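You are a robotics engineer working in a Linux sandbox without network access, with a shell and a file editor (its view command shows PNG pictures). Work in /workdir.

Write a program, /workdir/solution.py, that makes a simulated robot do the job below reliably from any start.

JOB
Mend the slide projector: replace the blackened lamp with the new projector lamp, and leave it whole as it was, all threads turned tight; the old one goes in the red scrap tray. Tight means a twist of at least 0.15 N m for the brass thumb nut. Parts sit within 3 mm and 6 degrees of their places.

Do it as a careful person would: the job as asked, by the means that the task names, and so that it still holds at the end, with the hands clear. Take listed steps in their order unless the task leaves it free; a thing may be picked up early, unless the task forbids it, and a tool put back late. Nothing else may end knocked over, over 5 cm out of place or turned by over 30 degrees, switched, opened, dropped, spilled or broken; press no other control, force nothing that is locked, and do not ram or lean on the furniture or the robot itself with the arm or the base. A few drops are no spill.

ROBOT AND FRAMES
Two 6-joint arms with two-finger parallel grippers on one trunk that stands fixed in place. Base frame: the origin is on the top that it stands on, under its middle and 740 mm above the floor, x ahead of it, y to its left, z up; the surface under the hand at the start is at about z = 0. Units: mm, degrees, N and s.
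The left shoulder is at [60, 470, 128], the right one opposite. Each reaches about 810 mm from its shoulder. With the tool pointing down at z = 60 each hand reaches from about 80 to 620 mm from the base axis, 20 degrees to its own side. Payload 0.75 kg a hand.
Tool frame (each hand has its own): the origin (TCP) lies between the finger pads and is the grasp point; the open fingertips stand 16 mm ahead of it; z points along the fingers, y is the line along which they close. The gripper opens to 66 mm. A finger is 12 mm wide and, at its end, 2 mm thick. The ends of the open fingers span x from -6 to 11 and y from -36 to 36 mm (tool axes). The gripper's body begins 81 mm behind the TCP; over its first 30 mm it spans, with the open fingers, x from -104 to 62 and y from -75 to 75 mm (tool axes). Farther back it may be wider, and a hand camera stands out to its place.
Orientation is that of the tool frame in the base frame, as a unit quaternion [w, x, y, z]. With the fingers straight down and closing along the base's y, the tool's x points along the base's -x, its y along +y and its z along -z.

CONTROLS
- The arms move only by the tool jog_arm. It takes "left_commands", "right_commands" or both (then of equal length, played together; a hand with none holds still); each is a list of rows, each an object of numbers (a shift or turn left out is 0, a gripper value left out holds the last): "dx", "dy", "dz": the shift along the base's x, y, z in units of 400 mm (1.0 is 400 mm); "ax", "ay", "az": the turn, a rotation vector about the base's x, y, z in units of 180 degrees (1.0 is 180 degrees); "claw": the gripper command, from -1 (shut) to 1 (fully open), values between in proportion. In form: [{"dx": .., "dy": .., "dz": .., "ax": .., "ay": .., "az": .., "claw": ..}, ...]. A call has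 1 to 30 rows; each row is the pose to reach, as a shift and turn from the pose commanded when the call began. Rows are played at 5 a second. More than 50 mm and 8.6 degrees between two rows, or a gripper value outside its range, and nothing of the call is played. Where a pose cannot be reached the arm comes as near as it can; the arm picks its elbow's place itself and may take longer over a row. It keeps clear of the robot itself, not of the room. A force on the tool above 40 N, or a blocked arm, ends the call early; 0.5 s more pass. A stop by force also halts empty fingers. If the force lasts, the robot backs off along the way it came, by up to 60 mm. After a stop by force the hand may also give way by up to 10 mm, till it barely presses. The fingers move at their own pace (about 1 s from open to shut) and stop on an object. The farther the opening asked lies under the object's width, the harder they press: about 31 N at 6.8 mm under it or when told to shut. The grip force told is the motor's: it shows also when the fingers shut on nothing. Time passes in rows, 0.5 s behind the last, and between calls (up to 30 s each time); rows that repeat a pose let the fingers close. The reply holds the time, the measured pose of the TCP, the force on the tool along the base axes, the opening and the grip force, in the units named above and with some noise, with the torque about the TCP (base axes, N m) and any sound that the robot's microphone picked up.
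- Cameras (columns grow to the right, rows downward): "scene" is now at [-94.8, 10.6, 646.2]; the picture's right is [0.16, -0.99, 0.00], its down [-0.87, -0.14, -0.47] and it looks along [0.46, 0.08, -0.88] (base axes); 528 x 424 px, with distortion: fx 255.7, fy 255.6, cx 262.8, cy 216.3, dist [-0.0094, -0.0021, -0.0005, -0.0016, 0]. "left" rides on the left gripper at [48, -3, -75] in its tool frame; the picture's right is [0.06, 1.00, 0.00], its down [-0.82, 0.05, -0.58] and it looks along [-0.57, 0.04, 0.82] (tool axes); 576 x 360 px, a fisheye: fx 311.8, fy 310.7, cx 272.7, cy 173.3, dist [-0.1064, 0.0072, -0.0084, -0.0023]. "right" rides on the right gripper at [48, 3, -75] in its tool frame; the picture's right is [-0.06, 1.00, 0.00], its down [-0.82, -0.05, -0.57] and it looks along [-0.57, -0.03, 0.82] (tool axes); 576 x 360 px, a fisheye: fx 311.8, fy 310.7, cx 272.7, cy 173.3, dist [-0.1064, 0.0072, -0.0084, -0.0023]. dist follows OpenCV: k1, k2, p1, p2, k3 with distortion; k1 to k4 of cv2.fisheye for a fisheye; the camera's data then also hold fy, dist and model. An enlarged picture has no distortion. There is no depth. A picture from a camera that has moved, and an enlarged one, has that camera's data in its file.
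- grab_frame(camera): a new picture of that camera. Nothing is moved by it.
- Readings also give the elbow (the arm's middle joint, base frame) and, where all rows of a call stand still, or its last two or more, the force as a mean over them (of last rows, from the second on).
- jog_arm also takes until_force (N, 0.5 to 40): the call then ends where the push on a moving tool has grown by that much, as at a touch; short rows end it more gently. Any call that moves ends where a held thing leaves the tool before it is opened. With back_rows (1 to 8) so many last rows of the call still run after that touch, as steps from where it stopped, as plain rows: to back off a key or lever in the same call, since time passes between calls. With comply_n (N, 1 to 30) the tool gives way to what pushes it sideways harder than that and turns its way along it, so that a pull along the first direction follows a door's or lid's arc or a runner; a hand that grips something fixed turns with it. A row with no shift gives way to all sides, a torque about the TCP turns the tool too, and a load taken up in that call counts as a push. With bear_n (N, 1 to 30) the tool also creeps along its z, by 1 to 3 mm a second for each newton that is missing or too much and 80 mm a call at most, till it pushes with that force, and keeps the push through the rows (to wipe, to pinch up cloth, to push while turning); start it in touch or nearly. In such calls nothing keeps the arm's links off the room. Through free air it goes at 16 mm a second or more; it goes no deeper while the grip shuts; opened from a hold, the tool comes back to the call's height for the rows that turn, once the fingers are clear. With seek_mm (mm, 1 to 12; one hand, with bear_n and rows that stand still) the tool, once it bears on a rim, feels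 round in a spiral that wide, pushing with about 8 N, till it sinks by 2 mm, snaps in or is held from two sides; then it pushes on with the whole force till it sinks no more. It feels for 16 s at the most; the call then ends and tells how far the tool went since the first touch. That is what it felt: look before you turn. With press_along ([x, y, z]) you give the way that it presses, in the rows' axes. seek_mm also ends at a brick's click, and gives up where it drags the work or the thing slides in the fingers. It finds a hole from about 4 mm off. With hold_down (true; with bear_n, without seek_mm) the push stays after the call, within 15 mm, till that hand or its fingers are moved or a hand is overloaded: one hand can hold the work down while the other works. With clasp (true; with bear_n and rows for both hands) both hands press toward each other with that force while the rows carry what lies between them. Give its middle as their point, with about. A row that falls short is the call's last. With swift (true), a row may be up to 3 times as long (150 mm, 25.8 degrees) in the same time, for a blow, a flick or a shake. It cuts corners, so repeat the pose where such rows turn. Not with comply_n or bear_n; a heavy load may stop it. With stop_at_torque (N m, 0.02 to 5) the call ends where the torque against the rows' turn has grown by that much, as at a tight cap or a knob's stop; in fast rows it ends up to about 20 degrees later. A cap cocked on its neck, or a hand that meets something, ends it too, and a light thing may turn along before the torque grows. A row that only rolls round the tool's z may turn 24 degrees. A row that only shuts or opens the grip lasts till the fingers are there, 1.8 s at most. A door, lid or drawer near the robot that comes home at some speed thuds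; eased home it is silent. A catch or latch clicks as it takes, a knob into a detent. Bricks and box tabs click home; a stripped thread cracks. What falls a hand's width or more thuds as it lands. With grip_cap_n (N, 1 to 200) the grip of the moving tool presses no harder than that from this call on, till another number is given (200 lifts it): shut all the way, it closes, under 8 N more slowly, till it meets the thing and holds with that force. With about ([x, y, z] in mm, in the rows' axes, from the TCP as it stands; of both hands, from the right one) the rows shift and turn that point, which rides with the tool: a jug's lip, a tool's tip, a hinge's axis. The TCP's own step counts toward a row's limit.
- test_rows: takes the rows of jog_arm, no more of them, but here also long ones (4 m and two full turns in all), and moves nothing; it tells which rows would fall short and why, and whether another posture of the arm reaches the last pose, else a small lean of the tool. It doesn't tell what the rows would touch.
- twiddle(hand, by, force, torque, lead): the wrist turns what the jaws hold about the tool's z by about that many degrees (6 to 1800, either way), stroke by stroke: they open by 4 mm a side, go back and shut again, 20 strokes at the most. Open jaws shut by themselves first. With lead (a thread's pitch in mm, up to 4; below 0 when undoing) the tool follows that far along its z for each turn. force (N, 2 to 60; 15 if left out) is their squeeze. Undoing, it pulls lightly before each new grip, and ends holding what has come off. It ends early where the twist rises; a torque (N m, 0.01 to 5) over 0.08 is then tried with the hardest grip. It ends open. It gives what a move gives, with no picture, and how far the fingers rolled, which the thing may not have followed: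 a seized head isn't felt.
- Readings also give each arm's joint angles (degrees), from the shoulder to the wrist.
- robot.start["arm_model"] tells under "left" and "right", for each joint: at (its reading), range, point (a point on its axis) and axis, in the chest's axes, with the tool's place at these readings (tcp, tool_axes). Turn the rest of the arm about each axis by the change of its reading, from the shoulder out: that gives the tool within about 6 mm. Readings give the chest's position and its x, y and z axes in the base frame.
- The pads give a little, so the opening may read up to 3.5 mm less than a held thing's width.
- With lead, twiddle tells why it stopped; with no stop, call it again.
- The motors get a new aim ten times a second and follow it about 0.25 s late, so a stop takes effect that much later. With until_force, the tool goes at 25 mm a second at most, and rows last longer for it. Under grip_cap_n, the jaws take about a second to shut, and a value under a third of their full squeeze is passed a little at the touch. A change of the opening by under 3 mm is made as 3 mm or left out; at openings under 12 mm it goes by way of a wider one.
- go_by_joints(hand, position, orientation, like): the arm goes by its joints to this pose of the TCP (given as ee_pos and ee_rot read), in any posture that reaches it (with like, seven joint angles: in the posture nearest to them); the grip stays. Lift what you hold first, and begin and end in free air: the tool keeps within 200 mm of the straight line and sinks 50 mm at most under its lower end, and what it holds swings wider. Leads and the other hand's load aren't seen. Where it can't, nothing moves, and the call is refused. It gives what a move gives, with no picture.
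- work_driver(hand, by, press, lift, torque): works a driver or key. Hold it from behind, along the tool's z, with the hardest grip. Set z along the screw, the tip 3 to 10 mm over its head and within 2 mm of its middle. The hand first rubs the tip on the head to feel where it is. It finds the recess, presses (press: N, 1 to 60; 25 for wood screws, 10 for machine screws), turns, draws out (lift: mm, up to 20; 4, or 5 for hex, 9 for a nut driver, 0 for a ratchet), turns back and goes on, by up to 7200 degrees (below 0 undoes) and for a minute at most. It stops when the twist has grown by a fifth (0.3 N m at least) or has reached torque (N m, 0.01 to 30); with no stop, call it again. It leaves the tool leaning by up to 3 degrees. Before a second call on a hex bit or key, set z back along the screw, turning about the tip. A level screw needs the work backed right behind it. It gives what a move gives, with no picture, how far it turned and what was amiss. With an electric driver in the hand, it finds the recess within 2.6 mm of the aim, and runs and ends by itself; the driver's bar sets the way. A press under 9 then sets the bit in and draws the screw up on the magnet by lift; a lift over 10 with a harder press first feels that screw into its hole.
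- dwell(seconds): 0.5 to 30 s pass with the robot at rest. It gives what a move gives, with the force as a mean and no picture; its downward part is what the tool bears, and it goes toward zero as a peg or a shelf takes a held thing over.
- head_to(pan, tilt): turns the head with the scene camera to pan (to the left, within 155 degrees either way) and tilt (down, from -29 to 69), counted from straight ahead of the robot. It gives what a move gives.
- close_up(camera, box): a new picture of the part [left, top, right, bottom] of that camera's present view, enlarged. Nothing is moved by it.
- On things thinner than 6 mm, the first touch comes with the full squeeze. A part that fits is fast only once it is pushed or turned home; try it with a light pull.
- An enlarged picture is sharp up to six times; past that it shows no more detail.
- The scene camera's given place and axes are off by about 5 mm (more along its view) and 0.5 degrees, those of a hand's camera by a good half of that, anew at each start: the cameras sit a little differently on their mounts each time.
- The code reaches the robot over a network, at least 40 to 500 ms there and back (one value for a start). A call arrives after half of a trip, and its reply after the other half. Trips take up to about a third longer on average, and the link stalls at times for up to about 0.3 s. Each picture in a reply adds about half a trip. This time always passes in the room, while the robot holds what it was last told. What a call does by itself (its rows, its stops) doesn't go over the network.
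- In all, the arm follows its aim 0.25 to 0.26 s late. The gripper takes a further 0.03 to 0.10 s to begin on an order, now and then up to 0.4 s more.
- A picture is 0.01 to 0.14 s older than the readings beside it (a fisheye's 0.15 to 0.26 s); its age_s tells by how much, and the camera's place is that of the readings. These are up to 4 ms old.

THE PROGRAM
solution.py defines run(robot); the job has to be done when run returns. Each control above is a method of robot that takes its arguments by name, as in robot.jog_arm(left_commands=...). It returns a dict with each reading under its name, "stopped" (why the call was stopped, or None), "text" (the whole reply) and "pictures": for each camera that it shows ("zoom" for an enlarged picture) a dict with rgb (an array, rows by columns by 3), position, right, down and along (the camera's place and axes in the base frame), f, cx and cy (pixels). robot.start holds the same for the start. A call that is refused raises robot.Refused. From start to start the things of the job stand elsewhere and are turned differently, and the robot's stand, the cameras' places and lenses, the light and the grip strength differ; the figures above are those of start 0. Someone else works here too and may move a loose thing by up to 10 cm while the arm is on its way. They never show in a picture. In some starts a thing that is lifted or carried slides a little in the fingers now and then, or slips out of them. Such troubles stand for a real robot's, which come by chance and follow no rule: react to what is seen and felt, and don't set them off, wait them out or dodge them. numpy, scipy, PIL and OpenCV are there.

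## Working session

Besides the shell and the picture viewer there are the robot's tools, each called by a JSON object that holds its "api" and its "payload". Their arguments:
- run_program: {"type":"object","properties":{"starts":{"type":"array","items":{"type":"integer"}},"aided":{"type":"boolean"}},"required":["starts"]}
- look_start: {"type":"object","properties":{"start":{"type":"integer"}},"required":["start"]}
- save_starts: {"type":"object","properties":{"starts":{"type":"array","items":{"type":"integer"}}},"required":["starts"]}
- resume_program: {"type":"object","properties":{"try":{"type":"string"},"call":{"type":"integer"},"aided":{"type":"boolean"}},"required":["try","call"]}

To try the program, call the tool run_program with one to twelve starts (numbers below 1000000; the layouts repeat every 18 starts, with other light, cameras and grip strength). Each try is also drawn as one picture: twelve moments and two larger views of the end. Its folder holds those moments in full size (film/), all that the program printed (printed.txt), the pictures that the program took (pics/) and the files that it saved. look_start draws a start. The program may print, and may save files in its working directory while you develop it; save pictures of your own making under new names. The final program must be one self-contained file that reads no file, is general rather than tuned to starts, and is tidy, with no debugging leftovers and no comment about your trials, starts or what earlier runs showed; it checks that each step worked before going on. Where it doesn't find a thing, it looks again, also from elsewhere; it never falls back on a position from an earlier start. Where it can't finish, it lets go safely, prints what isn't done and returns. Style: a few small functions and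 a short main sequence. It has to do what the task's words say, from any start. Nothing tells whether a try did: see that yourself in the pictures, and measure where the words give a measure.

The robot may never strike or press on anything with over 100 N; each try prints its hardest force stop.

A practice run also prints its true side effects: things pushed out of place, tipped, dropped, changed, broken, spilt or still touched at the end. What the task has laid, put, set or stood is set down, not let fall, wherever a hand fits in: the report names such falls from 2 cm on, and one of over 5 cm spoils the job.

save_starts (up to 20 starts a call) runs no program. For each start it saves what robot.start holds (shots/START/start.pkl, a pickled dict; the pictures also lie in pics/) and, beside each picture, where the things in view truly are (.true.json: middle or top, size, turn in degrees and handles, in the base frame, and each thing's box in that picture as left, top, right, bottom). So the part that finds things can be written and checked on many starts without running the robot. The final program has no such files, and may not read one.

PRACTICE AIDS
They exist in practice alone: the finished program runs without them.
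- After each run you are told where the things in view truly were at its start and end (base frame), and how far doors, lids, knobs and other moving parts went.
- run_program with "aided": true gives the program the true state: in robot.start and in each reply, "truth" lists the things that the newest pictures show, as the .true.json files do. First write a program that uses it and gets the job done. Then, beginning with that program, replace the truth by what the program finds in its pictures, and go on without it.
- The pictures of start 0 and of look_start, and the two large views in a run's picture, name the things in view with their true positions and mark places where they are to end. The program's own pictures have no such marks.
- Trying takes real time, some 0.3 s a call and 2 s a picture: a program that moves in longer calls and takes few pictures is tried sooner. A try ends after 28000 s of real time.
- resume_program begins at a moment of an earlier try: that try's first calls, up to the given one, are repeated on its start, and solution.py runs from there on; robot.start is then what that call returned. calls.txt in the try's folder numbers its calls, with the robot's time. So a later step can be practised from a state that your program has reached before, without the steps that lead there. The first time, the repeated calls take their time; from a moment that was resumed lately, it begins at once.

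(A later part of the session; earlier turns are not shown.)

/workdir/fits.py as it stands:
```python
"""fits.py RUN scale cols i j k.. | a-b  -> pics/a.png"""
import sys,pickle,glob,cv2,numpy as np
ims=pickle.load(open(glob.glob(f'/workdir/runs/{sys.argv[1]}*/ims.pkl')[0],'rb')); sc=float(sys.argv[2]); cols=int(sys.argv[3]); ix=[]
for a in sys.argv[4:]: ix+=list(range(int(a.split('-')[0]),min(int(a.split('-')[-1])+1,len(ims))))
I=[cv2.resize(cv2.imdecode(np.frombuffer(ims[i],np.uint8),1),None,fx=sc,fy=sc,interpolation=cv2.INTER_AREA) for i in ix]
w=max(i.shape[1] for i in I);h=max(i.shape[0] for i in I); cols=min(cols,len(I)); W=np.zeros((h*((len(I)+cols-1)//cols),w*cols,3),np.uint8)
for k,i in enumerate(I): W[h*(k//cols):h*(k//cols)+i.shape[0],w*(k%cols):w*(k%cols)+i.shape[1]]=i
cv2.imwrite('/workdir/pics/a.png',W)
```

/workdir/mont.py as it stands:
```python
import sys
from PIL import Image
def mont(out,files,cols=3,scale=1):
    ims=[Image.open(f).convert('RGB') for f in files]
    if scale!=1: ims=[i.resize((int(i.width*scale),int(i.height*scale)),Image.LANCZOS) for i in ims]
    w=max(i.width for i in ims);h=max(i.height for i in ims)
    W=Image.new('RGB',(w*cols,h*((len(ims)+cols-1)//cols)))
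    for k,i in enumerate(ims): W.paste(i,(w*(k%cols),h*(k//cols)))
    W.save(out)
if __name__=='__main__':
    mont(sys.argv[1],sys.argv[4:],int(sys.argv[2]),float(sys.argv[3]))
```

```bash
cd /workdir; cut -c1-260 runs/016_start0/log.txt | grep -v '^ *File\|^    '; cut -c1-260 runs/016_start4/log.txt | grep 'FIT\|CAL\|->\|END'; python3 fits.py 016_start0 0.7 5 0-14
```

```text
===== STEP 0 prepare [] t 0 cpu 0
1.3 l swing<swing<rest B[280.8 469.3 339.9] ln[4.2 0.1] j6 0 lag[ 84.1 -38.6 -21.4   0.1] F[2.5, -1.3, 3.8] Mz0.04 w66.0/0.1  
  FIT0 h look<spot<survey 0.78 n542 0.3s  | projector 0.89 [-5.3 -6.   3.7 -0.2 -0.2 -3.2] | thumb nut 0.94 [-0.3 -1.4  0.1  0.2 -0.2  0.6] | thumb nut 1.00 [-0.4 -5.1 -0.4  0.2 -0.1 -0.9] | hood 0.98 [-5.4 -5.4  3.9  0.1 -0.1 -3. ]
   -> projector [140.  102.6  90.9] axis [-0.  0.  1.] yaw -87 err [ 9.  -3.6 -3.9]
  FIT1 h look<spot<survey 0.91 n314 0.2s  | scrap tray 0.99 [-8.2 -4.5  6.5  0.  -0.7  4.1]
   -> scrap tray [249.1 332.9  21.5] axis [-0.01 -0.    1.  ] yaw 76 err [10.9 -2.9 -6.5]
  FIT2 h look<spot<survey 0.73 n394 0.2s  | lamp board 0.80 [ 1.4 -3.6 -5.  -2.1  0.7  2. ]
   -> lamp board [ 264.7 -240.     5.4] axis [0.01 0.04 1.  ] yaw 110 err [3.3 0.  5.6]
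  FIT3 h look<spot<survey 0.87 n396 0.1s  | lamp board 0.90 [-4.1 -1.3  2.8 -0.3 -0.2  2.6]
   -> lamp board [ 259.3 -237.6   13.2] axis [-0.  0.  1.] yaw -69 err [ 8.7 -2.4 -2.2]
  FIT4 h look<spot<survey 0.27 n492 0.2s  | lamp board 0.39 [-0.7 14.1  0.8 -1.   0.2  1.7]
   -> lamp board [-192.3  349.7   10.4] axis [0. 0. 1.] yaw 36 err [ 460.3 -589.7    0.6]
  FIT5 h look<spot<survey 0.25 n492 0.2s  | lamp board 0.35 [-6.1  9.3  1.6  0.4 -0.1  0. ]
   -> lamp board [-192.3  349.7   10.4] axis [0. 0. 1.] yaw -144 err [ 460.3 -589.7    0.6]
  FIT6 h look<spot<survey 0.40 n218 0.2s  | new lamp 0.54 [ 10.7 -10.8   3.8  -0.4  -0.   -1.6]
   -> new lamp [ 223.6 -222.    18. ] axis [-0.5  -0.87  0.  ] yaw -120 err [10.4 -8.   6. ]
  FIT7 h look<spot<survey 0.88 n213 0.1s  | new lamp 0.95 [-5.8  4.5  7.5  0.4  0.6  5.6]
   -> new lamp [ 225.5 -228.3   25.5] axis [-0.75 -0.66  0.  ] yaw 151 err [ 8.5 -1.7 -1.5]
7.7 r jaws<calibrate<calibrate B[ 300.4 -469.4  324.5] ln[-0.8  0.1] j6 0 lag[ 0.  -0.2  0.   0. ] F[1.4, -0.6, 0.4] Mz-0.07 w30.0/0.0  
  FIT8 fingers [1.0, 0.53, 0.89] [-1.8   1.37 -1.33  0.31 -0.5   0.06 -0.28] [0.28 0.41 1.53 0.12 0.17 0.08 0.38]
11.0 r swing<swing<peer B[123.1  88.6 244.5] ln[ 2.4 21.6] j6 0 lag[ 177.3 -558.2   80.   -82.2] F[-0.6, -9.6, -4.1] Mz0.04 w30.0/0.0  
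  FIT9 r sight<calibrate<calibrate 0.89 n560 0.4s cam [14.3  4.7 -0.6  0.2 -0.9  2.5] | thumb nut 1.00 [-0.   0.1  0.  -0.   0.   0. ] | hood 0.96 [-0.   0.2 -0.1 -0.   0.1  0.1]
14.0 r swing<swing<peer P[ 30.7  12.3 224. ] ln[-22.1   3.8] j6 84 lag[-38.4 -44.5  33.2 -74.1] F[-1.1, -9.3, -2.5] Mz-0.06 w30.0/0.0  
  FIT10 r sight<calibrate<calibrate 0.94 n746 0.4s cam [ 0.5 -0.9  0.4 -0.1  0.2 -0.1] | thumb nut 1.00 [ 0.1 -0.  -0.  -0.   0.  -0. ] | thumb nut 0.98 [-0.  0.  0.  0.  0. -0.] | hood 0.98 [-0.2 -0.1 -0.1  0.   0.  -0.1]
17.1 r swing<swing<peer P[ 62.5 -11.3 203.8] ln[-31.8   5.8] j6 3 lag[25.3 34.2 32.7 69.1] F[1.5, 8.9, 1.6] Mz0.07 w30.0/0.0  
  FIT11 r sight<calibrate<calibrate 0.75 n516 0.3s cam [-0.9 -1.3 -1.5 -0.1 -0.1  0. ] | thumb nut 0.85 [ 0.   0.1  0.  -0.   0.  -0. ] | hood 0.98 [-0.   0.1 -0.3 -0.   0.2  0.1]
20.0 r swing<swing<peer P[ 25.5 -26.5 229.9] ln[-22.8   4.3] j6 -80 lag[ 13.5 -39.9  -5.7  69.7] F[-0.5, -8.3, -1.9] Mz0.06 w30.0/0.1  
  FIT12 r sight<calibrate<calibrate 0.79 n769 0.3s cam [ 1.3  0.2 -0.1  0.  -0.1 -0.2] | thumb nut 0.96 [-0.1 -0.1  0.1 -0.  -0.  -0. ] | thumb nut 1.00 [-0.3 -0.1  0.   0.  -0.  -0. ] | hood 0.91 [-0.1 -0.2 -0.1 -0.  -0.   0. ]
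22.9 r swing<swing<peer P[ 32.   -9.  207.2] ln[-22.   4.] j6 2 lag[-19.7   6.1  35.2 -73.2] F[1.1, 14.5, 4.8] Mz-0.07 w30.0/0.0  
  FIT13 r sight<calibrate<calibrate 0.86 n481 0.3s cam [ 0.7  0.3  0.2  0.2 -0.1 -0.1] | thumb nut 1.00 [-0.1 -0.3  0.1  0.  -0.  -0. ] | hood 0.94 [-0.2 -0.1 -0.1  0.  -0.   0.2]
CAL right [-0.25 -0.75 -0.04 -1.28  0.33 -1.62] [-0.2   0.3   1.21 -0.22 -0.15 -0.02] [-1.6   1.25 -0.51  0.14 -0.37  0.01] [139.95 165.37] -86.1599806694303 err [ 6.5 -1.7 -3.1]
26.4 r swing<swing<rest B[ 271.4 -462.5  352.7] ln[6.3 1.2] j6 -0 lag[-134.3  599.9 -114.9   83.6] F[2.6, 0.2, 2.6] Mz0.03 w30.0/0.1  
27.8 l jaws<calibrate<calibrate B[279.3 471.  338.5] ln[4.  0.2] j6 -0 lag[-1.3  0.1  3.9 -0.2] F[1.7, 0.7, 1.6] Mz-0.04 w30.0/0.1  
  FIT14 fingers [1.0, 0.96, 0.79] [-1.26  2.12 -1.11  0.14  0.23 -0.06 -0.16] [0.28 0.42 1.54 0.12 0.17 0.08 0.37]
31.0 l swing<swing<peer P[-38.2  -6.6 274.2] ln[-1.1 -0.4] j6 -0 lag[148.3 267.2  64.9  75.3] F[0.6, 0.5, 2.0] Mz-0.01 w30.0/0.0  
  FIT15 l sight<calibrate<calibrate 0.44 n640 0.4s cam [ 6.3  3.8 -7.4 -0.3 -2.5 -2.4] | thumb nut 0.10 [-0.  -0.1 -0.   0.  -0.  -0. ] | thumb nut 0.61 [-0. -0. -0.  0. -0. -0.] | hood 0.54 [ 0.1  0.1 -0.1 -0.  -0.   0. ]
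  FIT16 l sight<sight<calibrate 0.44 n613 0.4s cam [ 5.7 -0.2 -9.3 -0.3 -6.  -2.9] | thumb nut 0.50 [ 0.1 -0.1  0.   0.   0.  -0. ] | hood 0.57 [-0.5 -0.  -0.   0.  -0.1 -0.6]
PRINT Trouble: the projector is not where it was
Traceback (most recent call last):
<run_path>.Trouble: the projector is not where it was

PRINT Not done: look round
END t 31.0 cpu 6
  FIT0 h look<spot<survey 0.95 n527 0.4s  | projector 0.98 [ 5.9  5.8 -7.1 -0.4 -0.4  1.8] | thumb nut 0.97 [ 3.5  4.1 -0.3 -0.3  0.2  0.4] | thumb nut 1.00 [ 2.8  0.9 -0.2 -0.2  0.1 -0.5] | hood 0.87 [-4.1  0.1  2.  -2.6  3.2  1.7]
   -> projector [184.8  91.2  80.1] axis [-0.01  0.01  1.  ] yaw 38 err [-0.8 -0.2  6.9]
  FIT1 h look<spot<survey 0.99 n396 0.2s  | scrap tray 0.99 [ 0.2  0.2  0.1 -0.1 -0.7  0.8]
   -> scrap tray [  -7.4 -199.6   15.1] axis [-0.01  0.    1.  ] yaw 49
  FIT2 h look<spot<survey 0.91 n302 0.2s  | lamp board 0.96 [ 5.8 -0.8 -8.7 -0.2  0.1 -3.5]
   -> lamp board [354.5 224.7   1.7] axis [0. 0. 1.] yaw 32 err [-2.5  1.3  9.3]
  FIT3 h look<spot<survey 0.71 n300 0.1s  | lamp board 0.75 [ 5.3 -1.2 -7.8 -0.1  0.2 -3.5]
   -> lamp board [354.  224.3   2.6] axis [0. 0. 1.] yaw -147 err [-2.   1.7  8.4]
  FIT4 h look<spot<survey 0.31 n304 0.1s  | lamp board 0.45 [ -9.5 -14.9  -1.6   0.4  -0.6  -4. ]
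   -> lamp board [359.  226.7  10.4] axis [0. 0. 1.] yaw 132 err [-7.  -0.7  0.6]
  FIT5 h look<spot<survey 0.47 n316 0.1s  | lamp board 0.51 [ 3.6 -2.6 -3.2 -1.1  1.4 -9.5]
   -> lamp board [362.6 224.2   7.2] axis [0.03 0.02 1.  ] yaw -58 err [-10.6   1.8   3.8]
  FIT6 fingers [1.0, 0.86, 0.81] [ 2.14  1.34 -1.13  0.56 -0.46  0.16 -0.25] [0.3  0.4  1.54 0.12 0.17 0.09 0.38]
  FIT7 r sight<calibrate<calibrate 0.97 n667 0.5s cam [ 8.9 -0.3  4.5 -2.3 -3.1  0.9] | thumb nut 0.99 [-0.2 -0.1  0.  -0.   0.   0. ] | hood 0.99 [-0.2  0.   0.   0.   0.1  0. ]
  FIT8 r sight<calibrate<calibrate 0.92 n766 0.4s cam [ 0.8 -0.2  0.1  0.1 -0.3  0.5] | thumb nut 0.96 [-0.1  0.  -0.  -0.  -0.  -0. ] | thumb nut 0.97 [-0.1 -0.1 -0.   0.   0.   0. ] | hood 0.97 [-0.  -0.1 -0.  -0.  -0.   0.1]
  FIT9 r sight<calibrate<calibrate 0.89 n624 0.3s cam [ 0.1 -1.5  2.9  0.5  0.3 -0.5] | thumb nut 1.00 [-0.1  0.2  0.1 -0.  -0.  -0. ] | thumb nut 0.97 [-0.   0.1  0.1 -0.  -0.   0. ] | hood 1.00 [ 0.1 -0.  -0.   0.  -0.1  0. ]
  FIT10 r sight<calibrate<calibrate 0.91 n626 0.3s cam [ 2.5 -0.   0.3 -0.1 -0.5  0.4] | thumb nut 0.98 [-0.2  0.  -0.  -0.   0.   0. ] | hood 0.98 [-0.1 -0.1  0.   0.   0.1  0. ]
  FIT11 r sight<calibrate<calibrate 0.93 n590 0.3s cam [ 1.5 -0.4 -0.1 -0.1 -0.3  0.3] | thumb nut 0.95 [-0.2 -0.   0.  -0.   0.   0. ] | thumb nut 0.97 [ 0. -0.  0.  0.  0. -0.] | hood 0.98 [-0.  -0.1 -0.1  0.   0.  -0. ]
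CAL right [-1.23  0.85 -1.09  3.12 -1.41 -1.5 ] [-0.57 -0.34 -0.77  0.19  0.35 -0.06] [ 1.96  0.98 -1.16  0.35 -0.05  0.17] [137.24  51.39] 39.18247240903761 err [-4.4 -2.1  7.6]
  FIT12 fingers [1.0, 0.68, 0.62] [-0.65  2.07  2.48 -0.01  0.27  0.22 -0.08] [0.25 0.42 1.47 0.11 0.15 0.07 0.37]
  FIT13 l sight<calibrate<calibrate 0.84 n758 0.5s cam [ 3.2 -7.8  5.8  0.4 -2.2 -1.9] | thumb nut 0.97 [-0.1 -0.1  0.1  0.  -0.  -0. ] | thumb nut 0.94 [-0.  -0.3  0.1  0.  -0.  -0. ] | hood 0.98 [-0.  -0.7 -0.1 -0.1 -0.1 -0.2]
  FIT14 l sight<calibrate<calibrate 0.95 n565 0.4s cam [ 0.9 -2.   0.2 -0.6 -0.6  0. ] | thumb nut 0.96 [ 0.  0. -0.  0. -0.  0.] | thumb nut 0.92 [-0.1  0.1 -0.  -0.   0.  -0. ] | hood 0.99 [ 0.  -0.1 -0.1  0.   0.   0. ]
  FIT15 l sight<calibrate<calibrate 0.83 n649 0.3s cam [-1.6  2.2  0.9  0.2  1.  -0.5] | thumb nut 0.92 [ 0.3 -0.1  0.1  0.   0.   0. ] | thumb nut 0.82 [ 0.3 -0.  -0.   0.   0.   0. ] | hood 0.98 [ 0.6 -0.   0.1 -0.  -0.  -0. ]
  FIT16 l sight<calibrate<calibrate 0.86 n714 0.3s cam [-1.7  1.7  1.8  0.1  0.6  0.9] | thumb nut 0.93 [ 0.  -0.1  0.   0.  -0.  -0. ] | hood 0.99 [ 0.  -0.  -0.1  0.  -0.1 -0. ]
  FIT17 l sight<calibrate<calibrate 0.92 n730 0.4s cam [ 0.8 -0.6  0.2 -0.4 -0.5  0.8] | thumb nut 0.99 [-0.1  0.   0.1  0.  -0.   0. ] | thumb nut 0.95 [-0.1  0.   0.   0.  -0.  -0. ] | hood 0.98 [-0.  -0.1 -0.1  0.  -0.1  0. ]
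CAL left [-0.79  1.07 -0.34  2.9  -0.65 -0.14] [ 0.26  3.15 -1.56 -0.47 -0.31  0.09] [-1.03  2.03  3.73  0.05  0.28  0.23] [135.38  46.97] 39.655627203961046 err [-2.6  2.3  7.6]
  FIT18 l look<spot<find 0.73 n11 0.1s  | new lamp 0.82 [ 0.7  5.2  0.9 -0.3  0.1 -0.3]
   -> new lamp [714.4 318.6  18.9] axis [-0.31 -0.95  0.01] yaw -111 err [-361.4 -136.6    5.1]
END t 42.8 cpu 8
```

View /workdir/pics/a.png

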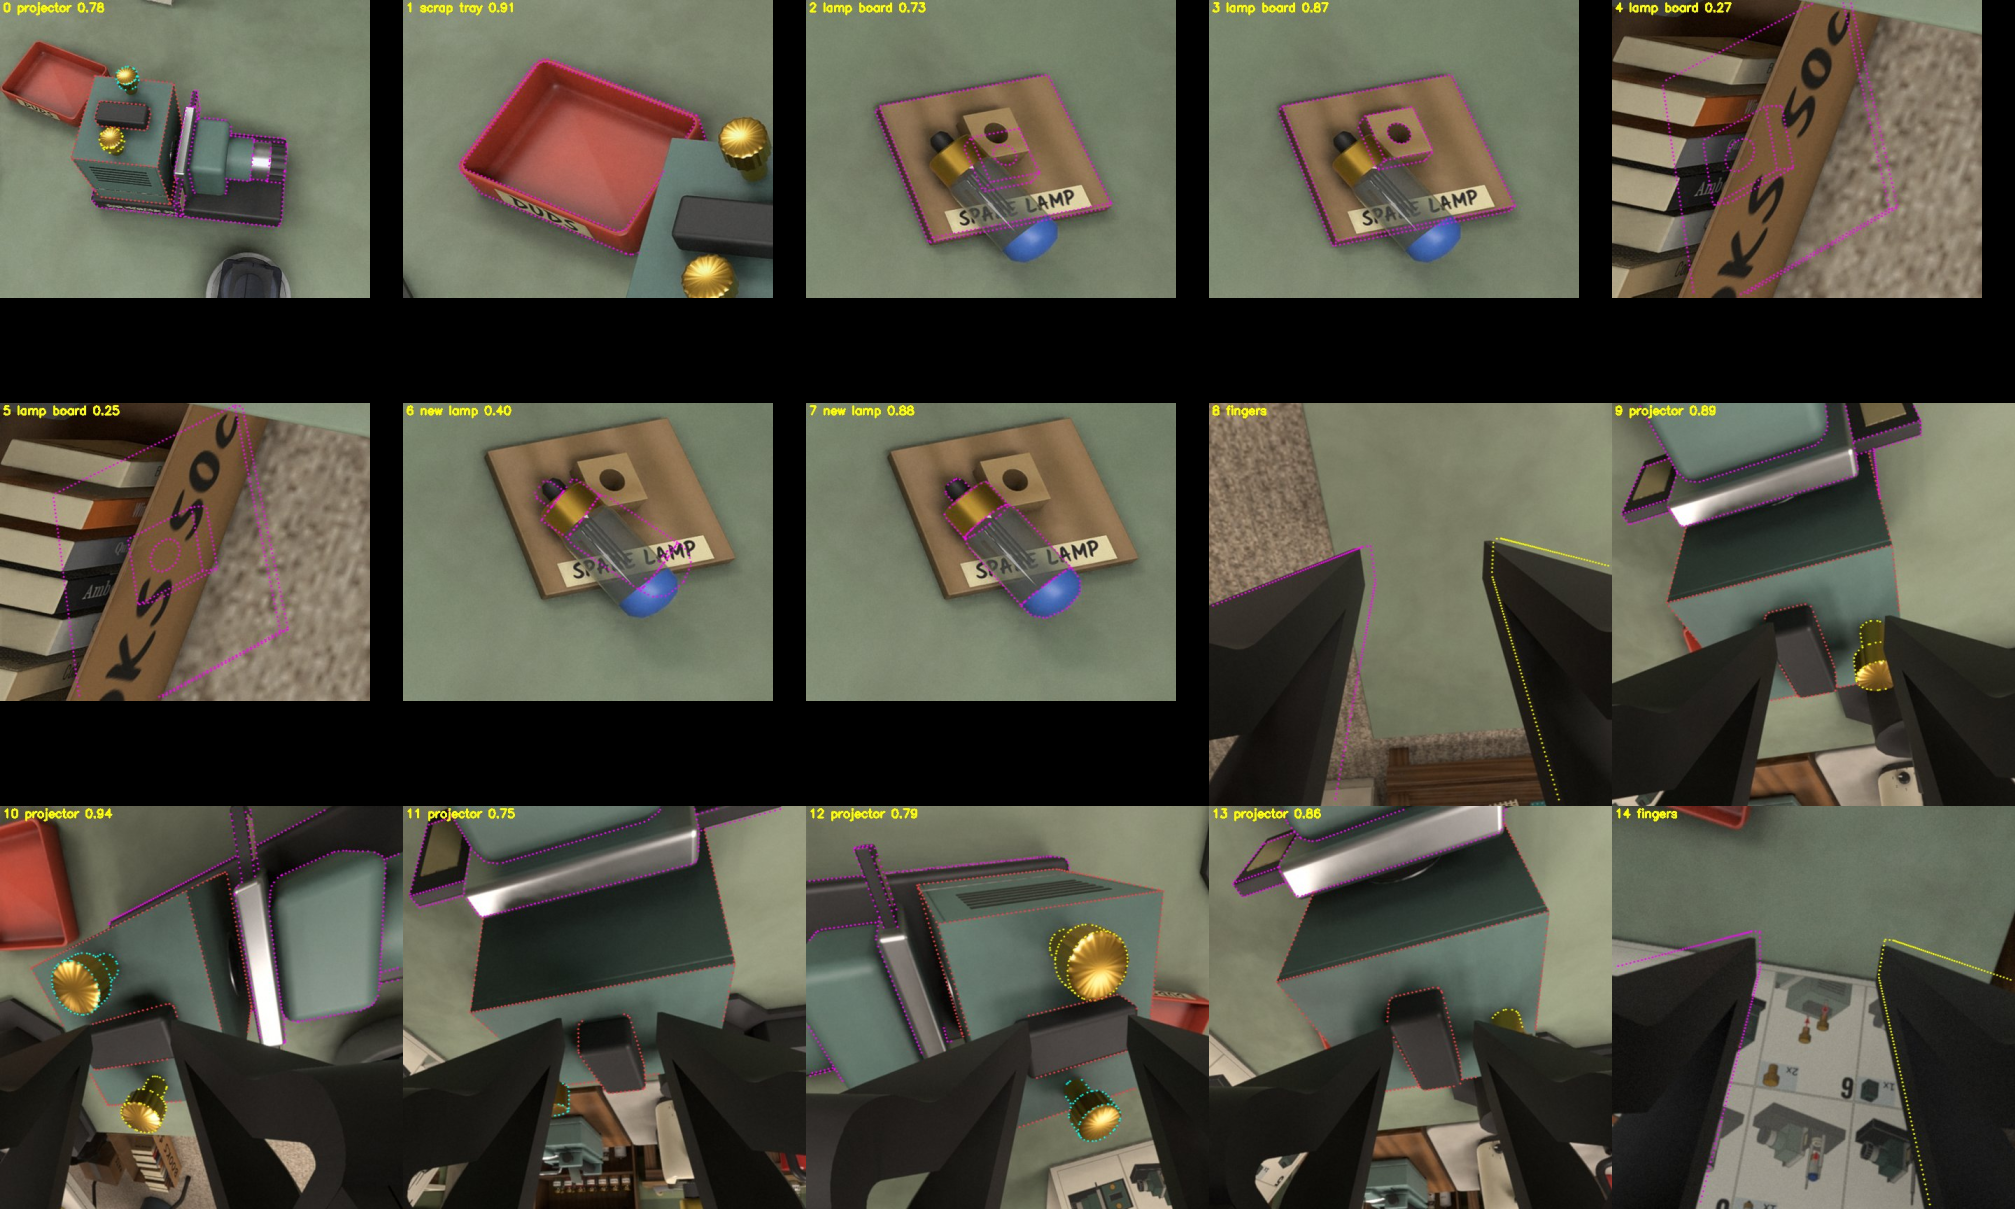

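```bash
cd /workdir; ls runs/016_start4/pics | grep png | tail -3; python3 fits.py 016_start0 0.8 2 15 16; cp pics/a.png pics/b.png; python3 fits.py 016_start4 0.8 1 18; python3 mont.py pics/c.png 2 0.8 $(ls runs/016_start4/pics/*.png | tail -2);  python3 mont.py pics/m.png 3 1 pics/b.png pics/c.png
```

```text
041_zoom.png
044_zoom.png
045_zoom.png
```

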